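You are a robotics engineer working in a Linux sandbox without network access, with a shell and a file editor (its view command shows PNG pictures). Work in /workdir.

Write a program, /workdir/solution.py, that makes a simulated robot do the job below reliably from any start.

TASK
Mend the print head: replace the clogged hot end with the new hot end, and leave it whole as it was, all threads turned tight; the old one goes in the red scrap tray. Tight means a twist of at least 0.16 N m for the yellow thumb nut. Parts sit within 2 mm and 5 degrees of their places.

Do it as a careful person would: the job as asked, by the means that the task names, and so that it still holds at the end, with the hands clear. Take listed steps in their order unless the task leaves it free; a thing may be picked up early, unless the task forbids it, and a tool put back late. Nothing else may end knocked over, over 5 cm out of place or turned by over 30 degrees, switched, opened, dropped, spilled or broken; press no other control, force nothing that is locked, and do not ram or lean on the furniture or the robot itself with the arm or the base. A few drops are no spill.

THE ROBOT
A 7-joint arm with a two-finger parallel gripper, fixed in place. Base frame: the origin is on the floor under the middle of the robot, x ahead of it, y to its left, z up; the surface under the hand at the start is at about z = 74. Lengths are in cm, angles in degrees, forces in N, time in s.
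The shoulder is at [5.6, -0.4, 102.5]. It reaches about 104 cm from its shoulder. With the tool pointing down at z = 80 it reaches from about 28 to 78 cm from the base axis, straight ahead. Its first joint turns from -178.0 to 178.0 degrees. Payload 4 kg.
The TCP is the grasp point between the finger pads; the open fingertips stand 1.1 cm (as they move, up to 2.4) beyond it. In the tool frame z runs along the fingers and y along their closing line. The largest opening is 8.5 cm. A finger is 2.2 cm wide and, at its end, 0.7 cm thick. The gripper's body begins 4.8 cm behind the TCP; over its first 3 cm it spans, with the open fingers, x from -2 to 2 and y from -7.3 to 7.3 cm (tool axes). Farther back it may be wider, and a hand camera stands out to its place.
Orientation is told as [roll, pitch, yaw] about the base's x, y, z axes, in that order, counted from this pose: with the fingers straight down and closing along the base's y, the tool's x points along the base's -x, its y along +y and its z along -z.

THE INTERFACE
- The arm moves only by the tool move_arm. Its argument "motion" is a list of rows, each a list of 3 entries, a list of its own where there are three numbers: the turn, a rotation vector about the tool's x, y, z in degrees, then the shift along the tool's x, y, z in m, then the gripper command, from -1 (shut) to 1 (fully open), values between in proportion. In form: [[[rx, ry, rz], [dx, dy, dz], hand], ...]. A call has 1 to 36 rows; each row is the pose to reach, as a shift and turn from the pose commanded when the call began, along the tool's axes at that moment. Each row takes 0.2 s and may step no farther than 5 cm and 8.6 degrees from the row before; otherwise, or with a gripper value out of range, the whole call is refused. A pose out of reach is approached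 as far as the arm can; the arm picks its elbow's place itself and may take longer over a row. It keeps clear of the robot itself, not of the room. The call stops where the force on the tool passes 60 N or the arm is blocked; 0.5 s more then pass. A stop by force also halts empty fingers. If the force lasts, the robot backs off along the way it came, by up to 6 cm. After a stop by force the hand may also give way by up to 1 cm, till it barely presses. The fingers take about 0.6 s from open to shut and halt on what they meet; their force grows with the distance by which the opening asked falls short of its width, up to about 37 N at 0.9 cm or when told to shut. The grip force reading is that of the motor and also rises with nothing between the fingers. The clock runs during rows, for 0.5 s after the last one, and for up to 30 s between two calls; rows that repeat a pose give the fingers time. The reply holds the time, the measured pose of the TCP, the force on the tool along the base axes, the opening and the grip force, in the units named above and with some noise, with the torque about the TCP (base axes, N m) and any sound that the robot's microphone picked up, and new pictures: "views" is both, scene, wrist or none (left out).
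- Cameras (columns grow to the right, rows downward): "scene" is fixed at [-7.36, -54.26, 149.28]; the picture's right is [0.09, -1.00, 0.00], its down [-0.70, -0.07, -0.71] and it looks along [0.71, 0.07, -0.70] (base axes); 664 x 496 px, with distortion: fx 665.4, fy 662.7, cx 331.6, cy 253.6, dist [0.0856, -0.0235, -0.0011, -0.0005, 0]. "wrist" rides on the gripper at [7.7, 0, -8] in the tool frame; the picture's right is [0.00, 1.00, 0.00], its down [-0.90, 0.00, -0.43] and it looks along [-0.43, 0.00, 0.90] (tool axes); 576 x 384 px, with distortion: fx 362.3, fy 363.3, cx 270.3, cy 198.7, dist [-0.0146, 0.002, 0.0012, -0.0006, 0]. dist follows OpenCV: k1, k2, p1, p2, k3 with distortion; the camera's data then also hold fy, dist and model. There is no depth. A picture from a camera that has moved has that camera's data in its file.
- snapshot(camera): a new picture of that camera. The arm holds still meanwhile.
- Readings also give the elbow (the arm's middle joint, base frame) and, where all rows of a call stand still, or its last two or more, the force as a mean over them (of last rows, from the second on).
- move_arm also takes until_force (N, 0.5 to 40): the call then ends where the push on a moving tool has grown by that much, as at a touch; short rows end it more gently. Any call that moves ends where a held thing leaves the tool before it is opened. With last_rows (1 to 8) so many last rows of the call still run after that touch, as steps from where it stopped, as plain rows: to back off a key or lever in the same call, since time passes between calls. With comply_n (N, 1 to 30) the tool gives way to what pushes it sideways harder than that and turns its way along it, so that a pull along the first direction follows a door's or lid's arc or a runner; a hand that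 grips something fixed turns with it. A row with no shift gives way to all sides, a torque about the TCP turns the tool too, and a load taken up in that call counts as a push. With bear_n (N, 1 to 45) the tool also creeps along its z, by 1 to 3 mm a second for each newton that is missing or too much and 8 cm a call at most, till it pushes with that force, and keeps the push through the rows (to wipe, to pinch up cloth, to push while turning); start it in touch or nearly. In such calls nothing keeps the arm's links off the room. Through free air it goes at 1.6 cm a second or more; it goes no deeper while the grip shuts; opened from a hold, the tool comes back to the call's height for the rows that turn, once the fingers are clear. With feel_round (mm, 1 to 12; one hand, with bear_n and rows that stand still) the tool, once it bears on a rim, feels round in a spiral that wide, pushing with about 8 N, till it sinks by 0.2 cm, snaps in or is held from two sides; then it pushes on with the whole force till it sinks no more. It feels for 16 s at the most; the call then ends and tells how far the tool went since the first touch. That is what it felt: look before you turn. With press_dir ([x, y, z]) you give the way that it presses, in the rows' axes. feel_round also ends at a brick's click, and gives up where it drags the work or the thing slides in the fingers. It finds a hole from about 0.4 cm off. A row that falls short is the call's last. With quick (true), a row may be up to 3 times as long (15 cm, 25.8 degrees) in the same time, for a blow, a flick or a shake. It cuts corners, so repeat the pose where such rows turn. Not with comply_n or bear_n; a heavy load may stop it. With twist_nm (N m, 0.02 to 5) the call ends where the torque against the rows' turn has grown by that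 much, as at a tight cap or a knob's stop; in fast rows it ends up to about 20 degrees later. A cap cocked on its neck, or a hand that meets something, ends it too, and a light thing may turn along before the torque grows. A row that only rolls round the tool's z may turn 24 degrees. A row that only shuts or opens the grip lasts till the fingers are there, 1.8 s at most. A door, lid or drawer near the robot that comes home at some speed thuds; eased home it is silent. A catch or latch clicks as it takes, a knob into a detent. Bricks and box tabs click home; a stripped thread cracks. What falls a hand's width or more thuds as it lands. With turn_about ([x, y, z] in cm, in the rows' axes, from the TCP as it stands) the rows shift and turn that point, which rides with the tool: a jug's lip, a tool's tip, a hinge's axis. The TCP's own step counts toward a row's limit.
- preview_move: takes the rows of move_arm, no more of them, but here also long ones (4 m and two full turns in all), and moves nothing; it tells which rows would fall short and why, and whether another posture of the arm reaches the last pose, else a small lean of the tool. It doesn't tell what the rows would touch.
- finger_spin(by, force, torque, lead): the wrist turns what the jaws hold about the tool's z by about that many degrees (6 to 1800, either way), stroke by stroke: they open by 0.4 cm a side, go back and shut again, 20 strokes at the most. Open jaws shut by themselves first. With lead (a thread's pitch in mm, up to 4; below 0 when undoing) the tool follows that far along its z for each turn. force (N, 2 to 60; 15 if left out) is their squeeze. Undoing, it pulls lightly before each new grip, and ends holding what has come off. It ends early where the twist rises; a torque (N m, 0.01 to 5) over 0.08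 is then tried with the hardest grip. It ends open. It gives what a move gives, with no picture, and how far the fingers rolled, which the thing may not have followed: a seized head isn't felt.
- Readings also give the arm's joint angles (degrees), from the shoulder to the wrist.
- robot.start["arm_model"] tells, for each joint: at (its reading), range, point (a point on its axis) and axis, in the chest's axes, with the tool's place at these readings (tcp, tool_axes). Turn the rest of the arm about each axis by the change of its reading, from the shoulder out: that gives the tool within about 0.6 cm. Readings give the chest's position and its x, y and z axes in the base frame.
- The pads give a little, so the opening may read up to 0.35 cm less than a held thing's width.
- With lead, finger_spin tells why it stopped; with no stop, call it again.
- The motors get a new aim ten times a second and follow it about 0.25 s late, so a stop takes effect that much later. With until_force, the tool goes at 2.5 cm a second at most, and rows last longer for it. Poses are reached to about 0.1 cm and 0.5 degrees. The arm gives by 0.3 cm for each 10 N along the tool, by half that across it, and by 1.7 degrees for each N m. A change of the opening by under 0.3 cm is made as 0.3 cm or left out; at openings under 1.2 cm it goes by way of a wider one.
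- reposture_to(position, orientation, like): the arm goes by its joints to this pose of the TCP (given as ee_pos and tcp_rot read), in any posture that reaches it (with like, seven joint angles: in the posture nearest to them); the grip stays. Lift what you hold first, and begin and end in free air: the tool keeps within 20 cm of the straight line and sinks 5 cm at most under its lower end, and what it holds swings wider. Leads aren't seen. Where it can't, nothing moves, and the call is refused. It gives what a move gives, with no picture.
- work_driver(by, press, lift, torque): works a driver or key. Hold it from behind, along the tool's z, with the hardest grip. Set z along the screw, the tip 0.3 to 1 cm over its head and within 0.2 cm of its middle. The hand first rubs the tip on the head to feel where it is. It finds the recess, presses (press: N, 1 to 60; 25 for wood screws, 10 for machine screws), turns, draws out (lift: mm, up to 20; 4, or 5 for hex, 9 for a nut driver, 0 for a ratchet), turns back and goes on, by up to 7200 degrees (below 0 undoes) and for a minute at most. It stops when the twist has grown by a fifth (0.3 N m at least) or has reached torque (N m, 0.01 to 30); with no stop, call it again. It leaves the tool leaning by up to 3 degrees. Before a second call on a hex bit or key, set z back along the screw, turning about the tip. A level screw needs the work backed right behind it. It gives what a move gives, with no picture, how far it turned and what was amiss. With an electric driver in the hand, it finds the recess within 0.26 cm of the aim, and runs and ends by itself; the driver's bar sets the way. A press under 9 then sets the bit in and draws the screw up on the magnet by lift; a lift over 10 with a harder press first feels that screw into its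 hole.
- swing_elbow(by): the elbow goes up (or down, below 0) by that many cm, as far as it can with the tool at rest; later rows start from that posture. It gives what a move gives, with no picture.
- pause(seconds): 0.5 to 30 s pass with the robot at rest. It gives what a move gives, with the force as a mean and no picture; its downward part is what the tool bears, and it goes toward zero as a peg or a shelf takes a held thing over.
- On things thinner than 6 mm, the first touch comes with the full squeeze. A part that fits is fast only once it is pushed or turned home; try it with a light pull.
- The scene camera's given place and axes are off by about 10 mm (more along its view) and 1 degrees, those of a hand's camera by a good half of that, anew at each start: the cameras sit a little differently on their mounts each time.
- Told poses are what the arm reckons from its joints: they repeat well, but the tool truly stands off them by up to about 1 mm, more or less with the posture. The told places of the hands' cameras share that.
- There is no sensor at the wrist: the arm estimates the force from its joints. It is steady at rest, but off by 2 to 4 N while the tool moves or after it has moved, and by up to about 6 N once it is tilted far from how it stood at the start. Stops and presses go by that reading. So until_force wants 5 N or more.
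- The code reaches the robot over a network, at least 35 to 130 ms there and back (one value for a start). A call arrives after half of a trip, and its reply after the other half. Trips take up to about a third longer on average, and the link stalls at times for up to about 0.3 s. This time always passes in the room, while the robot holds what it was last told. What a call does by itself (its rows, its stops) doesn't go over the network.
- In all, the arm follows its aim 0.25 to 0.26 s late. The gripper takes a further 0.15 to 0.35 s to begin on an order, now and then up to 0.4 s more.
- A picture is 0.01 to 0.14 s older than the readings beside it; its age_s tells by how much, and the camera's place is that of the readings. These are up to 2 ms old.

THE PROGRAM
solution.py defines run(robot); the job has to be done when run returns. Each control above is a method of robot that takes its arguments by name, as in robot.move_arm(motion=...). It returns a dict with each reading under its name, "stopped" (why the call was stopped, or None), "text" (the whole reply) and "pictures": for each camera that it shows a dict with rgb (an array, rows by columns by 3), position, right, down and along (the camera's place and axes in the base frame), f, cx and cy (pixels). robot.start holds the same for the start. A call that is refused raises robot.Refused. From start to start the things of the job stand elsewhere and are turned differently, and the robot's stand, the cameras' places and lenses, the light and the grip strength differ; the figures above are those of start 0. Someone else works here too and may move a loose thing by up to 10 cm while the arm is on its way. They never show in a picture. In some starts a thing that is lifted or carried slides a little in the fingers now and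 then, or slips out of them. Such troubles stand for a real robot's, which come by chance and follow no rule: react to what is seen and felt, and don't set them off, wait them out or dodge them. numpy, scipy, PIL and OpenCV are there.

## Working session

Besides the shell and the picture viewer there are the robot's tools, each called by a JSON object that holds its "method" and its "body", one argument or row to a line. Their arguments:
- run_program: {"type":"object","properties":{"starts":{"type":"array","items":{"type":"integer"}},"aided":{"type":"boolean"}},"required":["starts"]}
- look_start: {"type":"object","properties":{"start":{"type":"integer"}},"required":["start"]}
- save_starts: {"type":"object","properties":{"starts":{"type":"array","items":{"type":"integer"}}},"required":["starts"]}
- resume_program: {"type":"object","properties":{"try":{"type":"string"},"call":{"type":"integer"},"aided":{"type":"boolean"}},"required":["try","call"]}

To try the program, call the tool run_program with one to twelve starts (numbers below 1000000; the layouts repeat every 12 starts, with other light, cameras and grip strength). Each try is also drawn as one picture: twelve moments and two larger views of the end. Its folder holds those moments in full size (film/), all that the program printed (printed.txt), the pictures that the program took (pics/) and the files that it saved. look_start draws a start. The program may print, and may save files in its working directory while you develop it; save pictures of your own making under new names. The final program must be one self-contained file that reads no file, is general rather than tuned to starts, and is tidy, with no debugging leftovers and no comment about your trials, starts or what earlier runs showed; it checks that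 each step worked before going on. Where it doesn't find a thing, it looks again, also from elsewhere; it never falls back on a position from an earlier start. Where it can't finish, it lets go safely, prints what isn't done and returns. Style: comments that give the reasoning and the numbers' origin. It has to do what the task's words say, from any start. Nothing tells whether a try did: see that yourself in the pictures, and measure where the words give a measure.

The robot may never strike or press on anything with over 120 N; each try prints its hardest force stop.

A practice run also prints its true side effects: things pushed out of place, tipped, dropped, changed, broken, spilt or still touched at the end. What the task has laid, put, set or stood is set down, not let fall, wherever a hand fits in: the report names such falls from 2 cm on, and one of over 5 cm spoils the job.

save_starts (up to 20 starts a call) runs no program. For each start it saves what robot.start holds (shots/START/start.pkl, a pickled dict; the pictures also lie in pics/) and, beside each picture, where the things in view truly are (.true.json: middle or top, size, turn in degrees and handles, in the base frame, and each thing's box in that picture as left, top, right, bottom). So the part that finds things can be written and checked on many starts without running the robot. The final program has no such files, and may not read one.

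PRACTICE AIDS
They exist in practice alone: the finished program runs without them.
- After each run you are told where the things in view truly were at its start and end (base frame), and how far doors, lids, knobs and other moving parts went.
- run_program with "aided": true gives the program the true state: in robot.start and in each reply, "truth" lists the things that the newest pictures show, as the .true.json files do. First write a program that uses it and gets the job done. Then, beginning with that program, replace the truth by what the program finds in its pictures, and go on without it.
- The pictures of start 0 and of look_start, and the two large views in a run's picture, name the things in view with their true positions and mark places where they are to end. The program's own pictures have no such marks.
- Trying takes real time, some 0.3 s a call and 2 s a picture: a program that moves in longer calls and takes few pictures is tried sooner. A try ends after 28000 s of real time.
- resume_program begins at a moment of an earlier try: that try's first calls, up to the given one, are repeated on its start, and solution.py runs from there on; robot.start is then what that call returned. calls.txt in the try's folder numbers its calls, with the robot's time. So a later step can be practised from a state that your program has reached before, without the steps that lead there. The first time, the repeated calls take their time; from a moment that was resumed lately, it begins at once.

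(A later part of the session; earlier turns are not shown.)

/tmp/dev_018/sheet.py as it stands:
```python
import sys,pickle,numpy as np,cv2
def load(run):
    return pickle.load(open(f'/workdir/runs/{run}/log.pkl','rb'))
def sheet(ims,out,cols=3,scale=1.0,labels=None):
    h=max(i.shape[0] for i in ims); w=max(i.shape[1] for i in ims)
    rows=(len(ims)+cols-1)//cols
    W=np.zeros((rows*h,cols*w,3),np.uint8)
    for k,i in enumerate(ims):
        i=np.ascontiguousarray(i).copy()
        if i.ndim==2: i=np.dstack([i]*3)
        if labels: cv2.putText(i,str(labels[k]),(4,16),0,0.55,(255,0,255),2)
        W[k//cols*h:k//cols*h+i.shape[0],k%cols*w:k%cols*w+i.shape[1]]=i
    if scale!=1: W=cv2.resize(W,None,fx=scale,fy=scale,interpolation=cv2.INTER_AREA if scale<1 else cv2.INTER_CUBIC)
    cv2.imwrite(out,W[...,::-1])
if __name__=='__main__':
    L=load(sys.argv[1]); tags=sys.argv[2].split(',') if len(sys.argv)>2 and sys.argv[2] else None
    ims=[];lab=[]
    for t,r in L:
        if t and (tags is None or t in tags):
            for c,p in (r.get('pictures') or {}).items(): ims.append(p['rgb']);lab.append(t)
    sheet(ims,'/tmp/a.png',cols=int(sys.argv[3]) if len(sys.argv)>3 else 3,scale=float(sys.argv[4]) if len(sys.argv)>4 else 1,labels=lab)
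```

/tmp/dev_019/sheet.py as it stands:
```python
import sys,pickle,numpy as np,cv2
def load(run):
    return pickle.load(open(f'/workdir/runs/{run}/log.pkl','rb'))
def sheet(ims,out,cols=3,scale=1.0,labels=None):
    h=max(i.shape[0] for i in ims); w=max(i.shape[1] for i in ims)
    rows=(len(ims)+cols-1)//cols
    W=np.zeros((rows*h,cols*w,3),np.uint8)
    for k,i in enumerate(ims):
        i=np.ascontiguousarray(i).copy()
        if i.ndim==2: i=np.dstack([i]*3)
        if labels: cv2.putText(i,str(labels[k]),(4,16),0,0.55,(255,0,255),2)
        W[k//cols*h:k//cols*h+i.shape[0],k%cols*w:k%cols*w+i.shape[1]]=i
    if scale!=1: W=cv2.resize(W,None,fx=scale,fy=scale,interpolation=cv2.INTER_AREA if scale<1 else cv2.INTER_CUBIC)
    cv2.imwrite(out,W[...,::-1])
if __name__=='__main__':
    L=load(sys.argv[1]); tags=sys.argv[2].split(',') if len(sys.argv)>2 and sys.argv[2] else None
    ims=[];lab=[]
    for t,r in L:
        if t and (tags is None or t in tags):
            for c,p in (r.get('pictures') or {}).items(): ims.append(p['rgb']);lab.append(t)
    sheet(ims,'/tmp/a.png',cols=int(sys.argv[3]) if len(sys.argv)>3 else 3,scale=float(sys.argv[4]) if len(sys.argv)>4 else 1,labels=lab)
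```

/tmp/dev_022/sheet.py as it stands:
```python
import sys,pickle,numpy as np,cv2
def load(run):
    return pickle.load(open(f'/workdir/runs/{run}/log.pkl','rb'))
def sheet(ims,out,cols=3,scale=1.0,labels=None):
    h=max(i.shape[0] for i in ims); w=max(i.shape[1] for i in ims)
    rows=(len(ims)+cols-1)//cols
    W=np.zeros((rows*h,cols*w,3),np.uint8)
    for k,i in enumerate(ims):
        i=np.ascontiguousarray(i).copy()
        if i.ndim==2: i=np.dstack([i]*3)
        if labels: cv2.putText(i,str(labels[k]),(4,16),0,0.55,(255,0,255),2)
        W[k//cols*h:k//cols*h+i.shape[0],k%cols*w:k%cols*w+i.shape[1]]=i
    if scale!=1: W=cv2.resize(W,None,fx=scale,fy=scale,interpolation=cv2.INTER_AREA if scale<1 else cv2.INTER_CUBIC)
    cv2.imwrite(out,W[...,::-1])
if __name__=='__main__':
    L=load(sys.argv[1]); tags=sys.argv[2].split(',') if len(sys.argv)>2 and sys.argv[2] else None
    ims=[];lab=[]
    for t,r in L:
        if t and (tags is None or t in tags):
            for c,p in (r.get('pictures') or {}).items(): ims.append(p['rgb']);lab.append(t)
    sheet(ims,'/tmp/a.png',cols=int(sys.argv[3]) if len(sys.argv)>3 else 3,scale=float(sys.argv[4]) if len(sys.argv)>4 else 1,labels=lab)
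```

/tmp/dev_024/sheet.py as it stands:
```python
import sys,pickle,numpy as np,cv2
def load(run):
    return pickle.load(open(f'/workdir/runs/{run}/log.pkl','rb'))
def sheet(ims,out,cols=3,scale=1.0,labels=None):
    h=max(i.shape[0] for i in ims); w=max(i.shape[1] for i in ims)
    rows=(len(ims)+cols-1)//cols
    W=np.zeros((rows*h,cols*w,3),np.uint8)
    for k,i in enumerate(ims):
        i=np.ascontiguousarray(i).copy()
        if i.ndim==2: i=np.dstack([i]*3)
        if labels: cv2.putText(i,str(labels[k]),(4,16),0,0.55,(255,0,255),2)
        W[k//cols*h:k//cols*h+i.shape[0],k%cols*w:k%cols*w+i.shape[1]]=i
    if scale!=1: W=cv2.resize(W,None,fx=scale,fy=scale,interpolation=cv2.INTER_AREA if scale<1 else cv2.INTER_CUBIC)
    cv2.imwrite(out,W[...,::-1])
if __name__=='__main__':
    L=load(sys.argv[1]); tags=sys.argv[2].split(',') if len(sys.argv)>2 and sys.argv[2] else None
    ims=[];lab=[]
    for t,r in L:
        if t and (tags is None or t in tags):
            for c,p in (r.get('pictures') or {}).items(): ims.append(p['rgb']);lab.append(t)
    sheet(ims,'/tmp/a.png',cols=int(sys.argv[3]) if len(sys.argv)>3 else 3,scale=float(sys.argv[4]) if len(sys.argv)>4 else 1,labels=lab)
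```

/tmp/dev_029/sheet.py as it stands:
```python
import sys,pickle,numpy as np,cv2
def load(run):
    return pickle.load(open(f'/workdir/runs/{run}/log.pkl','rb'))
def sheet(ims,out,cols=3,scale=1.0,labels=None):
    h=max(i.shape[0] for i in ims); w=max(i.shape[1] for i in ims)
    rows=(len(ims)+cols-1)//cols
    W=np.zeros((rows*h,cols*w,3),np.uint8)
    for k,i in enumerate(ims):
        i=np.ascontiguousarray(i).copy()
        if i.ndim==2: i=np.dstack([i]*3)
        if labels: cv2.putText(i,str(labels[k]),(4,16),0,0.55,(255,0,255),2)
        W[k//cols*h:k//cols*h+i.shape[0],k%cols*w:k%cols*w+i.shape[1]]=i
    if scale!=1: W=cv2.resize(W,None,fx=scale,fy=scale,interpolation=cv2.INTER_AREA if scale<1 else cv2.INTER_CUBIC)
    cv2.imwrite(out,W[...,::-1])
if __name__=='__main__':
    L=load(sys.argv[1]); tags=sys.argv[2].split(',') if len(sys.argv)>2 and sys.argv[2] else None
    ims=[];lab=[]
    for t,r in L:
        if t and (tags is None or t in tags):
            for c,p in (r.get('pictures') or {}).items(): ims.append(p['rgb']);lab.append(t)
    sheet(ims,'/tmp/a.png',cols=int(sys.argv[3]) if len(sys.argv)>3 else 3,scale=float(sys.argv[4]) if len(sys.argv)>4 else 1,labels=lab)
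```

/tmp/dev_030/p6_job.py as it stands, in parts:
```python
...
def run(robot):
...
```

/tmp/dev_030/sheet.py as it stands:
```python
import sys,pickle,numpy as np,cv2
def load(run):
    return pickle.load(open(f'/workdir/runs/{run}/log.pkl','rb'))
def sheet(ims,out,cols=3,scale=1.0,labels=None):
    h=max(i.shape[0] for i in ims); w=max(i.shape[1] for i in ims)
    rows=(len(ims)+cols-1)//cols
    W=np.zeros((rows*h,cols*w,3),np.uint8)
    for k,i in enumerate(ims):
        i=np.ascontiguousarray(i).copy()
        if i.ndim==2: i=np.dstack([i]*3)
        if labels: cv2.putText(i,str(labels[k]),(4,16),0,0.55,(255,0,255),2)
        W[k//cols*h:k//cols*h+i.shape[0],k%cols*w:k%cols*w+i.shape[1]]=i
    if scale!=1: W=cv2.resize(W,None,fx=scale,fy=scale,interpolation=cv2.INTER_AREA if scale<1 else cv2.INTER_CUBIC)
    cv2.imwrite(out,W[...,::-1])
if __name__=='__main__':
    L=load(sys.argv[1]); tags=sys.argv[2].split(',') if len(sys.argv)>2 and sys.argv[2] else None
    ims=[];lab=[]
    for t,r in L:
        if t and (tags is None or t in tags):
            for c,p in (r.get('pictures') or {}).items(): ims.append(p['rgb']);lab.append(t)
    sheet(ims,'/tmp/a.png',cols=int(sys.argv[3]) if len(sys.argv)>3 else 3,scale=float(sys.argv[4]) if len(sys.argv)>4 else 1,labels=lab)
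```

{"method": "run_program", "body": {
  "starts": [58,59,60,61,62,63,64,65,66,67,68,69]
}}

```text
start 58: the program ran to its end; ended at 1169 s after 716 calls; force stops 0; side effects: none; picture: runs/034_start58/film.png
truly, at the start (base frame, cm): new hot end middle [66.0, 8.7, 75.1], turned 108.0 degrees; orange fan shroud middle [74.0, 0.0, 77.5], turned -90.0 degrees; black cooling fan middle [74.0, 0.0, 79.6], turned -90.0 degrees; teal fan grille middle [74.0, 0.0, 80.5], turned -90.0 degrees; yellow thumb nut middle [72.0, 2.0, 81.6], turned -90.0 degrees; yellow thumb nut middle [76.0, -2.0, 81.6], turned -90.0 degrees; clogged hot end middle [73.7, 0.0, 77.5], turned -90.0 degrees; red scrap tray top [78.0, 29.0, 74.4], turned -87.0 degrees; spare part rest middle [74.0, -23.0, 75.0], turned -90.0 degrees
truly, at the end (base frame, cm): new hot end middle [73.7, 0.0, 77.5], turned -90.0 degrees; orange fan shroud middle [74.0, 0.0, 77.5], turned -90.0 degrees; black cooling fan middle [74.1, 0.0, 79.6], turned -90.0 degrees; teal fan grille middle [74.0, 0.0, 80.5], turned -90.0 degrees; yellow thumb nut middle [72.0, 2.0, 81.6], turned 173.0 degrees; yellow thumb nut middle [76.0, -2.0, 81.6], turned -154.0 degrees; clogged hot end middle [77.5, 28.4, 75.5], turned -87.0 degrees; red scrap tray top [78.0, 29.0, 74.4], turned -87.0 degrees; leaflet middle [91.7, -4.4, 87.3], turned -87.0 degrees; spare part rest middle [74.0, -23.0, 75.0], turned -90.0 degrees; red scrap tray middle [78.0, 29.0, 75.4], turned -87.0 degrees
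The new hot end is in, the head is whole with both nuts tight, and the old one lies in the tray.

start 59: the program ran to its end; ended at 1205 s after 730 calls; force stops 0; side effects: none; picture: runs/034_start59/film.png
truly, at the start (base frame, cm): new hot end middle [63.1, -29.1, 75.1], turned -155.0 degrees; orange fan shroud middle [69.0, -15.0, 77.5], turned -90.0 degrees; black cooling fan middle [69.0, -15.0, 79.6], turned -90.0 degrees; teal fan grille middle [69.0, -15.0, 80.5], turned -90.0 degrees; yellow thumb nut middle [67.0, -13.0, 81.6], turned -90.0 degrees; yellow thumb nut middle [71.0, -17.0, 81.6], turned -90.0 degrees; clogged hot end middle [68.7, -15.0, 77.5], turned -90.0 degrees; red scrap tray top [73.0, 14.0, 74.4], turned -87.0 degrees; red scrap tray middle [73.0, 14.0, 75.4], turned -87.0 degrees
truly, at the end (base frame, cm): new hot end middle [68.7, -15.0, 77.5], turned -90.0 degrees; orange fan shroud middle [68.9, -15.0, 77.5], turned -90.0 degrees; black cooling fan middle [69.0, -15.0, 79.6], turned -90.0 degrees; teal fan grille middle [69.0, -15.0, 80.5], turned -90.0 degrees; yellow thumb nut middle [67.0, -13.0, 81.6], turned -155.0 degrees; yellow thumb nut middle [71.0, -17.0, 81.6], turned -173.0 degrees; clogged hot end middle [72.2, 14.6, 75.5], turned -87.0 degrees; red scrap tray top [73.0, 14.0, 74.4], turned -87.0 degrees; spare part rest middle [69.0, -38.0, 75.0], turned -90.0 degrees; leaflet middle [96.4, -15.4, 87.3], turned -86.0 degrees; red scrap tray middle [73.0, 14.0, 75.4], turned -87.0 degrees
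The new hot end is in, the head is whole with both nuts tight, and the old one lies in the tray.

start 60: the program ran to its end; ended at 1162 s after 702 calls; force stops 0; side effects: none; picture: runs/034_start60/film.png
truly, at the start (base frame, cm): new hot end middle [40.7, -71.4, 75.1], turned -115.0 degrees; orange fan shroud middle [45.3, -52.3, 77.5], turned -135.0 degrees; black cooling fan middle [45.3, -52.3, 79.6], turned -135.0 degrees; teal fan grille middle [45.3, -52.3, 80.5], turned -135.0 degrees; yellow thumb nut middle [45.3, -49.5, 81.6], turned -135.0 degrees; yellow thumb nut middle [45.3, -55.2, 81.6], turned -135.0 degrees; clogged hot end middle [45.0, -52.1, 77.5], turned -135.0 degrees; red scrap tray top [68.6, -34.6, 74.4], turned -132.0 degrees
truly, at the end (base frame, cm): new hot end middle [45.0, -52.1, 77.5], turned -135.0 degrees; orange fan shroud middle [45.2, -52.3, 77.5], turned -135.0 degrees; black cooling fan middle [45.3, -52.3, 79.6], turned -135.0 degrees; teal fan grille middle [45.3, -52.3, 80.5], turned -135.0 degrees; yellow thumb nut middle [45.3, -49.5, 81.6], turned 160.0 degrees; yellow thumb nut middle [45.3, -55.2, 81.6], turned 156.0 degrees; clogged hot end middle [67.9, -34.2, 75.5], turned -132.0 degrees; spare part rest middle [29.0, -68.6, 75.0], turned -135.0 degrees; leaflet middle [65.1, -72.4, 87.3], turned -137.0 degrees; red scrap tray middle [68.6, -34.7, 75.4], turned -132.0 degrees
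The new hot end is in, the head is whole with both nuts tight, and the old one lies in the tray.

start 61: the program ran to its end; ended at 1272 s after 794 calls; force stops 0; side effects: none; picture: runs/034_start61/film.png
truly, at the start (base frame, cm): new hot end middle [76.4, -30.3, 75.1], turned 49.0 degrees; orange fan shroud middle [69.0, -15.0, 77.5], turned -90.0 degrees; black cooling fan middle [69.0, -15.0, 79.6], turned -90.0 degrees; teal fan grille middle [69.0, -15.0, 80.5], turned -90.0 degrees; yellow thumb nut middle [67.0, -13.0, 81.6], turned -90.0 degrees; yellow thumb nut middle [71.0, -17.0, 81.6], turned -90.0 degrees; clogged hot end middle [68.7, -15.0, 77.5], turned -90.0 degrees; red scrap tray top [73.0, 14.0, 74.4], turned -87.0 degrees
truly, at the end (base frame, cm): new hot end middle [68.7, -15.0, 77.5], turned -90.0 degrees; orange fan shroud middle [69.0, -15.1, 77.5], turned -90.0 degrees; black cooling fan middle [69.0, -15.0, 79.6], turned -90.0 degrees; teal fan grille middle [69.0, -15.0, 80.5], turned -91.0 degrees; yellow thumb nut middle [67.0, -13.0, 81.6], turned -162.0 degrees; yellow thumb nut middle [71.0, -17.0, 81.6], turned -31.0 degrees; spare part rest middle [69.0, -38.0, 75.0], turned -90.0 degrees; leaflet middle [96.6, -13.8, 87.3], turned -84.0 degrees; red scrap tray middle [73.0, 14.0, 75.4], turned -87.0 degrees
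The new hot end is in, the head is whole with both nuts tight, and the old one lies in the tray.

start 62: the program ran to its end; ended at 1187 s after 720 calls; force stops 0; side effects: none; picture: runs/034_start62/film.png
truly, at the start (base frame, cm): new hot end middle [47.0, -65.6, 75.1], turned -61.0 degrees; orange fan shroud middle [38.2, -59.4, 77.5], turned -135.0 degrees; black cooling fan middle [38.2, -59.4, 79.6], turned -135.0 degrees; teal fan grille middle [38.2, -59.4, 80.5], turned -135.0 degrees; yellow thumb nut middle [38.2, -56.6, 81.6], turned -135.0 degrees; yellow thumb nut middle [38.2, -62.2, 81.6], turned -135.0 degrees; clogged hot end middle [38.0, -59.2, 77.5], turned -135.0 degrees; red scrap tray top [61.5, -41.7, 74.4], turned -132.0 degrees; red scrap tray middle [61.5, -41.7, 75.4], turned -132.0 degrees
truly, at the end (base frame, cm): new hot end middle [38.0, -59.2, 77.5], turned -135.0 degrees; orange fan shroud middle [38.2, -59.4, 77.5], turned -135.0 degrees; black cooling fan middle [38.2, -59.4, 79.6], turned -135.0 degrees; teal fan grille middle [38.1, -59.4, 80.5], turned 135.0 degrees; yellow thumb nut middle [38.2, -56.6, 81.6], turned 153.0 degrees; yellow thumb nut middle [38.2, -62.2, 81.6], turned 147.0 degrees; clogged hot end middle [61.4, -40.7, 75.5], turned -132.0 degrees; red scrap tray top [61.5, -41.7, 74.4], turned -132.0 degrees; spare part rest middle [21.9, -75.7, 75.0], turned -135.0 degrees; leaflet middle [63.8, -69.3, 87.3], turned -138.0 degrees; red scrap tray middle [61.5, -41.7, 75.4], turned -132.0 degrees
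The new hot end is in, the head is whole with both nuts tight, and the old one lies in the tray.

start 63: the program ran to its end; ended at 1196 s after 730 calls; force stops 0; side effects: none; picture: runs/034_start63/film.png
truly, at the start (base frame, cm): new hot end middle [26.2, -74.7, 75.4], turned -144.0 degrees; orange fan shroud middle [38.2, -59.4, 77.5], turned -135.0 degrees; black cooling fan middle [38.2, -59.4, 79.6], turned -135.0 degrees; teal fan grille middle [38.2, -59.4, 80.5], turned -135.0 degrees; yellow thumb nut middle [38.2, -56.6, 81.6], turned -135.0 degrees; yellow thumb nut middle [38.2, -62.2, 81.6], turned -135.0 degrees; clogged hot end middle [38.0, -59.2, 77.5], turned -135.0 degrees; red scrap tray top [61.5, -41.7, 74.4], turned -132.0 degrees
truly, at the end (base frame, cm): new hot end middle [37.9, -59.2, 77.5], turned -135.0 degrees; orange fan shroud middle [38.2, -59.5, 77.5], turned -135.0 degrees; black cooling fan middle [38.2, -59.4, 79.6], turned -135.0 degrees; teal fan grille middle [38.2, -59.4, 80.5], turned -135.0 degrees; yellow thumb nut middle [38.2, -56.6, 81.6], turned 124.0 degrees; yellow thumb nut middle [38.2, -62.2, 81.6], turned 167.0 degrees; clogged hot end middle [60.5, -41.7, 75.5], turned -132.0 degrees; red scrap tray top [61.5, -41.7, 74.4], turned -132.0 degrees; spare part rest middle [32.8, -76.6, 75.0], turned -118.0 degrees; leaflet middle [59.4, -77.7, 87.3], turned -135.0 degrees; red scrap tray middle [61.5, -41.7, 75.4], turned -132.0 degrees
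The new hot end is in, the head is whole with both nuts tight, and the old one lies in the tray.

start 64: the program ran to its end; ended at 1096 s after 669 calls; force stops 0; side effects: none; picture: runs/034_start64/film.png
truly, at the start (base frame, cm): new hot end middle [58.2, -31.3, 75.1], turned 164.0 degrees; orange fan shroud middle [69.0, -25.0, 77.5], turned -90.0 degrees; black cooling fan middle [69.0, -25.0, 79.6], turned -90.0 degrees; teal fan grille middle [69.0, -25.0, 80.5], turned -90.0 degrees; yellow thumb nut middle [67.0, -23.0, 81.6], turned -90.0 degrees; yellow thumb nut middle [71.0, -27.0, 81.6], turned -90.0 degrees; clogged hot end middle [68.7, -25.0, 77.5], turned -90.0 degrees; red scrap tray top [73.0, 4.0, 74.4], turned -87.0 degrees
truly, at the end (base frame, cm): new hot end middle [68.7, -25.1, 77.5], turned 90.0 degrees; orange fan shroud middle [68.9, -25.0, 77.5], turned -90.0 degrees; black cooling fan middle [69.0, -25.0, 79.6], turned -90.0 degrees; teal fan grille middle [69.0, -25.0, 80.5], turned -90.0 degrees; yellow thumb nut middle [67.0, -23.0, 81.6], turned -121.0 degrees; yellow thumb nut middle [71.0, -27.0, 81.6], turned -128.0 degrees; clogged hot end middle [72.2, 4.6, 75.5], turned -87.0 degrees; red scrap tray top [73.0, 4.0, 74.4], turned -87.0 degrees; leaflet middle [92.1, -30.6, 87.3], turned -101.0 degrees; spare part rest middle [69.0, -48.0, 75.0], turned -90.0 degrees; red scrap tray middle [73.0, 4.0, 75.4], turned -87.0 degrees
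The new hot end is in, the head is whole with both nuts tight, and the old one lies in the tray.

start 65: the program ran to its end; ended at 1120 s after 698 calls; force stops 0; side effects: none; picture: runs/034_start65/film.png
truly, at the start (base frame, cm): new hot end middle [54.1, -28.8, 75.1], turned -127.0 degrees; orange fan shroud middle [69.0, -15.0, 77.5], turned -90.0 degrees; black cooling fan middle [69.0, -15.0, 79.6], turned -90.0 degrees; teal fan grille middle [69.0, -15.0, 80.5], turned -90.0 degrees; yellow thumb nut middle [67.0, -13.0, 81.6], turned -90.0 degrees; yellow thumb nut middle [71.0, -17.0, 81.6], turned -90.0 degrees; clogged hot end middle [68.7, -15.0, 77.5], turned -90.0 degrees; red scrap tray top [73.0, 14.0, 74.4], turned -87.0 degrees; spare part rest middle [62.0, -28.7, 75.0], turned -64.0 degrees
truly, at the end (base frame, cm): new hot end middle [68.7, -15.1, 77.5], turned -90.0 degrees; orange fan shroud middle [69.0, -15.0, 77.5], turned -90.0 degrees; black cooling fan middle [69.0, -15.0, 79.6], turned -90.0 degrees; teal fan grille middle [69.0, -15.0, 80.5], turned -90.0 degrees; yellow thumb nut middle [67.0, -13.0, 81.6], turned 179.0 degrees; yellow thumb nut middle [71.0, -17.0, 81.6], turned 168.0 degrees; clogged hot end middle [72.2, 14.6, 75.5], turned -87.0 degrees; red scrap tray top [73.0, 14.0, 74.4], turned -87.0 degrees; spare part rest middle [62.0, -28.7, 75.0], turned -64.0 degrees; leaflet middle [94.3, -25.6, 87.3], turned -87.0 degrees; red scrap tray middle [73.0, 14.0, 75.4], turned -87.0 degrees
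The new hot end is in, the head is whole with both nuts tight, and the old one lies in the tray.

start 66: the program ran to its end; ended at 1154 s after 726 calls; force stops 0; side effects: none; picture: runs/034_start66/film.png
truly, at the start (base frame, cm): new hot end middle [16.4, -70.1, 75.1], turned 75.0 degrees; orange fan shroud middle [38.2, -59.4, 77.5], turned -135.0 degrees; black cooling fan middle [38.2, -59.4, 79.6], turned -135.0 degrees; teal fan grille middle [38.2, -59.4, 80.5], turned -135.0 degrees; yellow thumb nut middle [38.2, -56.6, 81.6], turned -135.0 degrees; yellow thumb nut middle [38.2, -62.2, 81.6], turned -135.0 degrees; clogged hot end middle [38.0, -59.2, 77.5], turned -135.0 degrees; red scrap tray top [61.5, -41.7, 74.4], turned -132.0 degrees
truly, at the end (base frame, cm): new hot end middle [38.0, -59.1, 77.5], turned -135.0 degrees; orange fan shroud middle [38.2, -59.4, 77.5], turned -135.0 degrees; black cooling fan middle [38.2, -59.4, 79.6], turned -135.0 degrees; teal fan grille middle [38.2, -59.4, 80.5], turned -135.0 degrees; yellow thumb nut middle [38.2, -56.6, 81.6], turned 153.0 degrees; yellow thumb nut middle [38.2, -62.2, 81.6], turned 150.0 degrees; clogged hot end middle [60.5, -41.6, 75.5], turned -133.0 degrees; red scrap tray top [61.6, -41.7, 74.4], turned -132.0 degrees; leaflet middle [49.8, -84.2, 87.3], turned -127.0 degrees; spare part rest middle [18.0, -77.0, 75.0], turned -146.0 degrees; red scrap tray middle [61.6, -41.7, 75.4], turned -132.0 degrees
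The new hot end is in, the head is whole with both nuts tight, and the old one lies in the tray.

start 67: the program ran to its end; ended at 1211 s after 745 calls; force stops 0; side effects: none; picture: runs/034_start67/film.png
truly, at the start (base frame, cm): new hot end middle [60.3, -12.8, 75.1], turned 99.0 degrees; orange fan shroud middle [69.0, -5.0, 77.5], turned -90.0 degrees; black cooling fan middle [69.0, -5.0, 79.6], turned -90.0 degrees; teal fan grille middle [69.0, -5.0, 80.5], turned -90.0 degrees; yellow thumb nut middle [67.0, -3.0, 81.6], turned -90.0 degrees; yellow thumb nut middle [71.0, -7.0, 81.6], turned -90.0 degrees; clogged hot end middle [68.7, -5.0, 77.5], turned -90.0 degrees; red scrap tray top [73.0, 24.0, 74.4], turned -87.0 degrees; spare part rest middle [69.0, -28.0, 75.0], turned -90.0 degrees
truly, at the end (base frame, cm): new hot end middle [68.7, -5.0, 77.5], turned -90.0 degrees; orange fan shroud middle [69.0, -5.0, 77.5], turned -90.0 degrees; black cooling fan middle [69.0, -5.0, 79.6], turned -90.0 degrees; teal fan grille middle [69.1, -5.0, 80.5], turned -90.0 degrees; yellow thumb nut middle [67.0, -3.0, 81.6], turned -149.0 degrees; yellow thumb nut middle [71.0, -7.0, 81.6], turned -157.0 degrees; clogged hot end middle [72.2, 25.1, 75.5], turned -87.0 degrees; red scrap tray top [73.0, 24.0, 74.4], turned -87.0 degrees; spare part rest middle [69.0, -28.0, 75.0], turned -90.0 degrees; leaflet middle [93.9, -14.9, 87.3], turned -88.0 degrees; red scrap tray middle [73.0, 24.0, 75.4], turned -87.0 degrees
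The new hot end is in, the head is whole with both nuts tight, and the old one lies in the tray.

start 68: the program ran to its end; ended at 1376 s after 875 calls; force stops 0; side effects: none; picture: runs/034_start68/film.png
truly, at the start (base frame, cm): new hot end middle [70.0, -6.7, 75.3], turned 154.0 degrees; orange fan shroud middle [69.0, -15.0, 77.5], turned -90.0 degrees; black cooling fan middle [69.0, -15.0, 79.6], turned -90.0 degrees; teal fan grille middle [69.0, -15.0, 80.5], turned -90.0 degrees; yellow thumb nut middle [67.0, -13.0, 81.6], turned -90.0 degrees; yellow thumb nut middle [71.0, -17.0, 81.6], turned -90.0 degrees; clogged hot end middle [68.7, -15.0, 77.5], turned -90.0 degrees; red scrap tray top [73.0, 14.0, 74.4], turned -87.0 degrees
truly, at the end (base frame, cm): new hot end middle [68.7, -15.0, 77.5], turned -90.0 degrees; orange fan shroud middle [69.0, -15.0, 77.5], turned -90.0 degrees; black cooling fan middle [69.0, -15.0, 79.6], turned -90.0 degrees; teal fan grille middle [69.0, -15.0, 80.5], turned -90.0 degrees; yellow thumb nut middle [67.0, -13.0, 81.6], turned -164.0 degrees; yellow thumb nut middle [71.0, -17.0, 81.6], turned -166.0 degrees; clogged hot end middle [72.1, 14.7, 75.5], turned -87.0 degrees; red scrap tray top [73.0, 14.0, 74.4], turned -87.0 degrees; spare part rest middle [69.0, -38.0, 75.0], turned -90.0 degrees; leaflet middle [96.5, -7.0, 87.3], turned -97.0 degrees; red scrap tray middle [73.0, 14.0, 75.4], turned -87.0 degrees
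The new hot end is in, the head is whole with both nuts tight, and the old one lies in the tray.

start 69: the program ran to its end; ended at 1096 s after 673 calls; force stops 0; side effects: none; picture: runs/034_start69/film.png
truly, at the start (base frame, cm): new hot end middle [67.6, -34.7, 75.1], turned 127.0 degrees; orange fan shroud middle [69.0, 0.0, 77.5], turned -90.0 degrees; black cooling fan middle [69.0, 0.0, 79.6], turned -90.0 degrees; teal fan grille middle [69.0, 0.0, 80.5], turned -90.0 degrees; yellow thumb nut middle [67.0, 2.0, 81.6], turned -90.0 degrees; yellow thumb nut middle [71.0, -2.0, 81.6], turned -90.0 degrees; clogged hot end middle [68.7, 0.0, 77.5], turned -90.0 degrees; red scrap tray top [73.0, 29.0, 74.4], turned -87.0 degrees
truly, at the end (base frame, cm): new hot end middle [68.7, 0.0, 77.5], turned -91.0 degrees; orange fan shroud middle [69.0, 0.0, 77.5], turned -90.0 degrees; black cooling fan middle [69.1, 0.0, 79.6], turned -90.0 degrees; teal fan grille middle [69.0, 0.0, 80.5], turned -90.0 degrees; yellow thumb nut middle [67.0, 2.0, 81.6], turned 171.0 degrees; yellow thumb nut middle [71.0, -2.0, 81.6], turned -149.0 degrees; clogged hot end middle [72.4, 28.1, 75.5], turned -87.0 degrees; red scrap tray top [73.0, 29.0, 74.4], turned -87.0 degrees; spare part rest middle [69.9, -27.7, 75.0], turned -87.0 degrees; leaflet middle [98.2, 7.4, 87.3], turned -83.0 degrees; red scrap tray middle [73.0, 29.0, 75.4], turned -87.0 degrees
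The new hot end is in, the head is whole with both nuts tight, and the old one lies in the tray.
```

View /workdir/runs/034_start61/film.png

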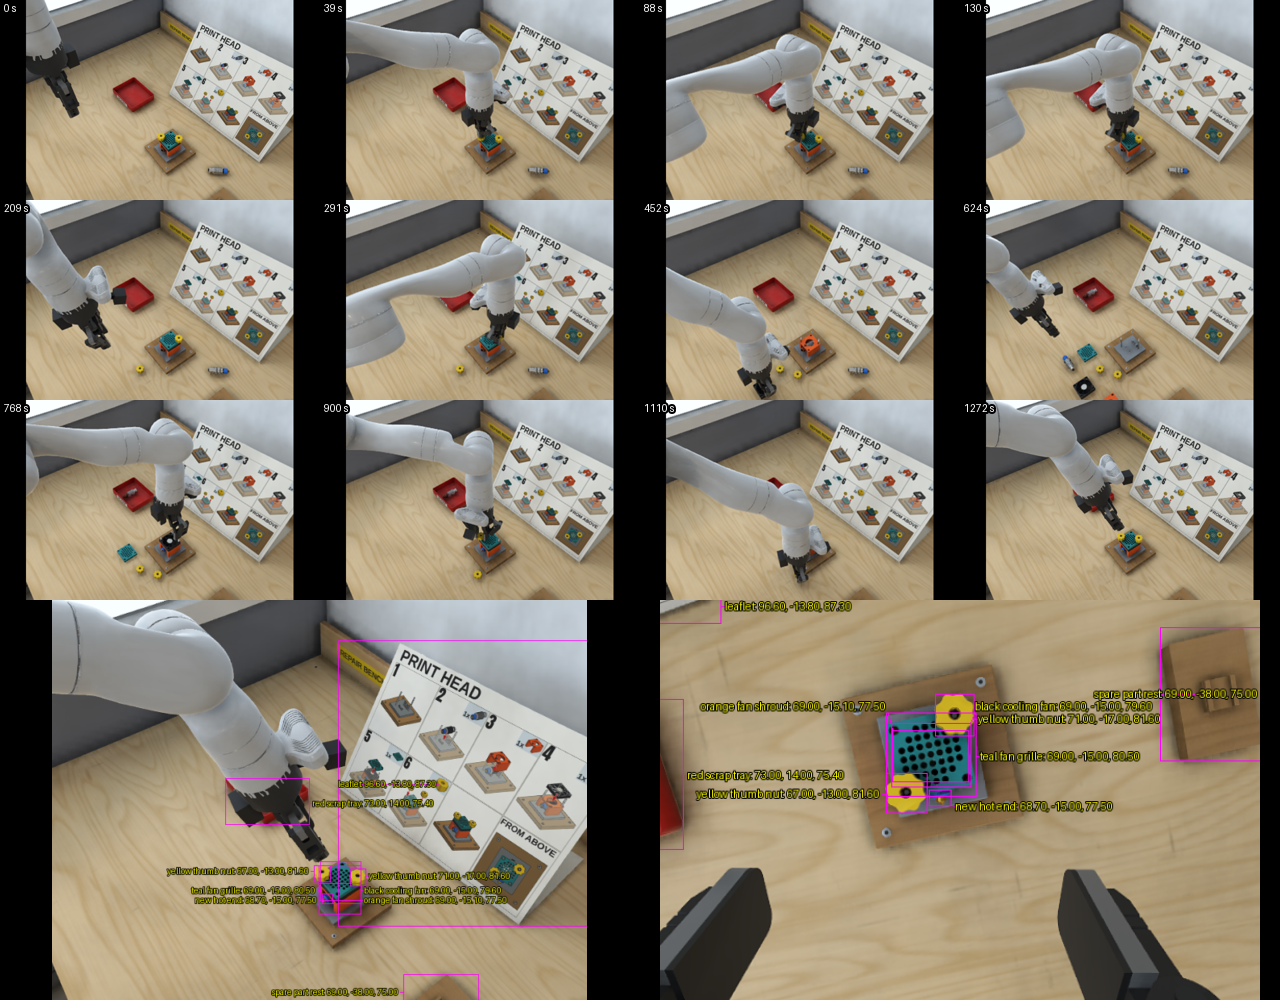

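```bash
cd /workdir; cat runs/034_start61/pics/010_wrist.json | head -c 600; echo; python3 - <<'E'
import glob,json,numpy as np,cv2
def colour(f):
    im=cv2.imread(f); h=cv2.cvtColor(im,cv2.COLOR_BGR2HSV)[110:290,180:400].astype(int)
    H,S,V=h[...,0],h[...,1],h[...,2]
    m={'grille':(H>80)&(H<100)&(S>110)&(V>60),'nut':(H>19)&(H<32)&(S>175)&(V>120),'shroud':(H<13)&(H>4)&(S>180)&(V>130),'new':(H>103)&(H<122)&(S>140)&(V>80),'fan':(V<50)}
    w={'grille':2200,'nut':700,'shroud':2500,'new':250,'fan':3000}
    k=max(m,key=lambda k:m[k].sum()/w[k]); return k if m[k].sum()/w[k]>0.25 else '?'
for d in sorted(glob.glob('runs/030_start*')+glob.glob('runs/034_start*')):
    fs=sorted(glob.glob(d+'/pics/*_wrist.json'),key=lambda f:int(f.split('/')[-1].split('_')[0]))
    P=[json.load(open(f)) for f in fs]
    pos=np.array([p['position'] for p in P]); al=np.array([p['along'] for p in P])
    out=[];i=0
    while i<len(fs)-2:
        a,b,c=pos[i:i+3]
        if abs(np.linalg.norm(b-c)-12)<2.5 and abs(np.linalg.norm(a-b)-7.2)<2 and abs(np.linalg.norm(a-c)-7.2)<2 and i>8:
            out.append(fs[i].split('/')[-1].split('_')[0]+':'+colour(fs[i][:-4]+'png')); i+=3
        else: i+=1
    print(d[5:],len(fs),' '.join(out))
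E
```

```text
{"position": [76.53, -19.23, 98.17], "right": [0.0013, -1.0, 0.0047], "down": [-0.9019, 0.0008, 0.4319], "along": [-0.4319, -0.0048, -0.9019], "f": 362.3, "cx": 270.3, "cy": 198.7, "fy": 363.3, "dist": [-0.0146, 0.002, 0.0012, -0.0006, 0], "model": "radial", "age_s": 0.034}
030_start29 74 383:new 436:? 475:fan 524:grille 572:? 652:?
030_start47 103 379:nut 432:shroud 490:shroud 580:shroud 636:fan 691:grille 735:nut 819:nut
030_start48 80 376:new 412:fan 456:shroud 495:fan 539:grille 592:nut 676:nut
030_start49 80 391:new 428:new 475:shroud 525:fan 575:grille 620:nut 711:nut
030_start50 111 279:grille 351:shroud 395:new 429:new 480:shroud 531:fan 587:grille 609:grille 645:grille 689:nut 775:nut
030_start51 102 278:grille 378:? 418:? 457:shroud 490:shroud 541:fan 580:grille 618:nut 703:nut 741:nut
030_start52 73 363:fan 408:shroud 445:fan 485:grille 531:nut 626:nut
030_start53 104 371:new 420:shroud 458:shroud 479:shroud 499:shroud 583:fan 633:grille 674:nut 752:nut
030_start54 123 363:new 402:new 446:shroud 489:fan 519:fan 555:fan 586:fan 634:grille 670:nut 704:nut 732:nut 816:nut 863:nut
030_start55 80 383:grille 433:new 486:shroud 530:fan 577:grille 616:nut 708:nut
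030_start56 79 395:grille 429:new 478:shroud 520:fan 573:grille 612:nut 701:nut
030_start57 74 381:new 438:shroud 486:fan 539:grille 573:nut 659:nut
034_start58 80 372:new 411:new 453:shroud 506:fan 558:grille 612:nut 693:nut
034_start59 80 383:nut 438:shroud 485:fan 526:fan 570:grille 615:nut 701:nut
034_start60 86 368:new 404:new 440:shroud 457:shroud 499:fan 539:grille 582:nut 680:nut
034_start61 102 248:nut 392:? 437:new 479:shroud 524:fan 573:grille 614:nut 700:nut 736:? 772:?
034_start62 94 264:nut 292:grille 405:? 443:new 488:shroud 532:fan 578:grille 621:nut 701:?
034_start63 81 378:new 421:new 480:shroud 528:fan 571:grille 615:nut 702:nut
034_start64 79 369:fan 418:shroud 435:shroud 477:fan 524:grille 568:nut 647:nut
034_start65 74 388:new 435:shroud 473:fan 531:grille 584:nut 669:nut
034_start66 80 382:? 421:new 467:shroud 513:fan 561:grille 605:nut 703:nut
034_start67 80 379:fan 430:shroud 490:shroud 550:fan 597:grille 637:nut 720:nut
034_start68 113 395:new 436:new 478:shroud 512:fan 555:grille 596:nut 637:nut 668:nut 685:nut 727:nut 811:nut 854:nut
034_start69 80 370:new 417:shroud 434:shroud 472:fan 520:grille 570:nut 651:nut
```

```bash
cd /workdir; python3 - <<'E'
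import sys,glob,cv2
sys.path.insert(0,'dev')
from sheet import sheet
def around(run,n,offs):
    fs=sorted(glob.glob(f'runs/{run}/pics/*_wrist.png'),key=lambda f:int(f.split('/')[-1].split('_')[0]))
    i=[int(f.split('/')[-1].split('_')[0]) for f in fs].index(n)
    return [(fs[i+o],run[-2:]+':'+fs[i+o].split('/')[-1][:3]) for o in offs]
O=(-5,-4,-3,-2,-1,0)
for name,items in (('a',[('034_start61',248),('034_start61',736),('034_start61',772),('034_start62',264),('034_start62',292),('034_start68',637),('034_start68',668)]),
                   ('b',[('034_start68',685),('034_start68',727),('034_start68',854),('034_start59',526),('034_start60',457),('034_start64',435),('034_start67',490),('034_start69',434)])):
    sel=sum((around(r,n,O) for r,n in items),[])
    sheet([cv2.imread(f)[...,::-1] for f,_ in sel],f'/tmp/{name}.png',cols=6,scale=0.5,labels=[l for _,l in sel])
E
```

```text
(no output)
```

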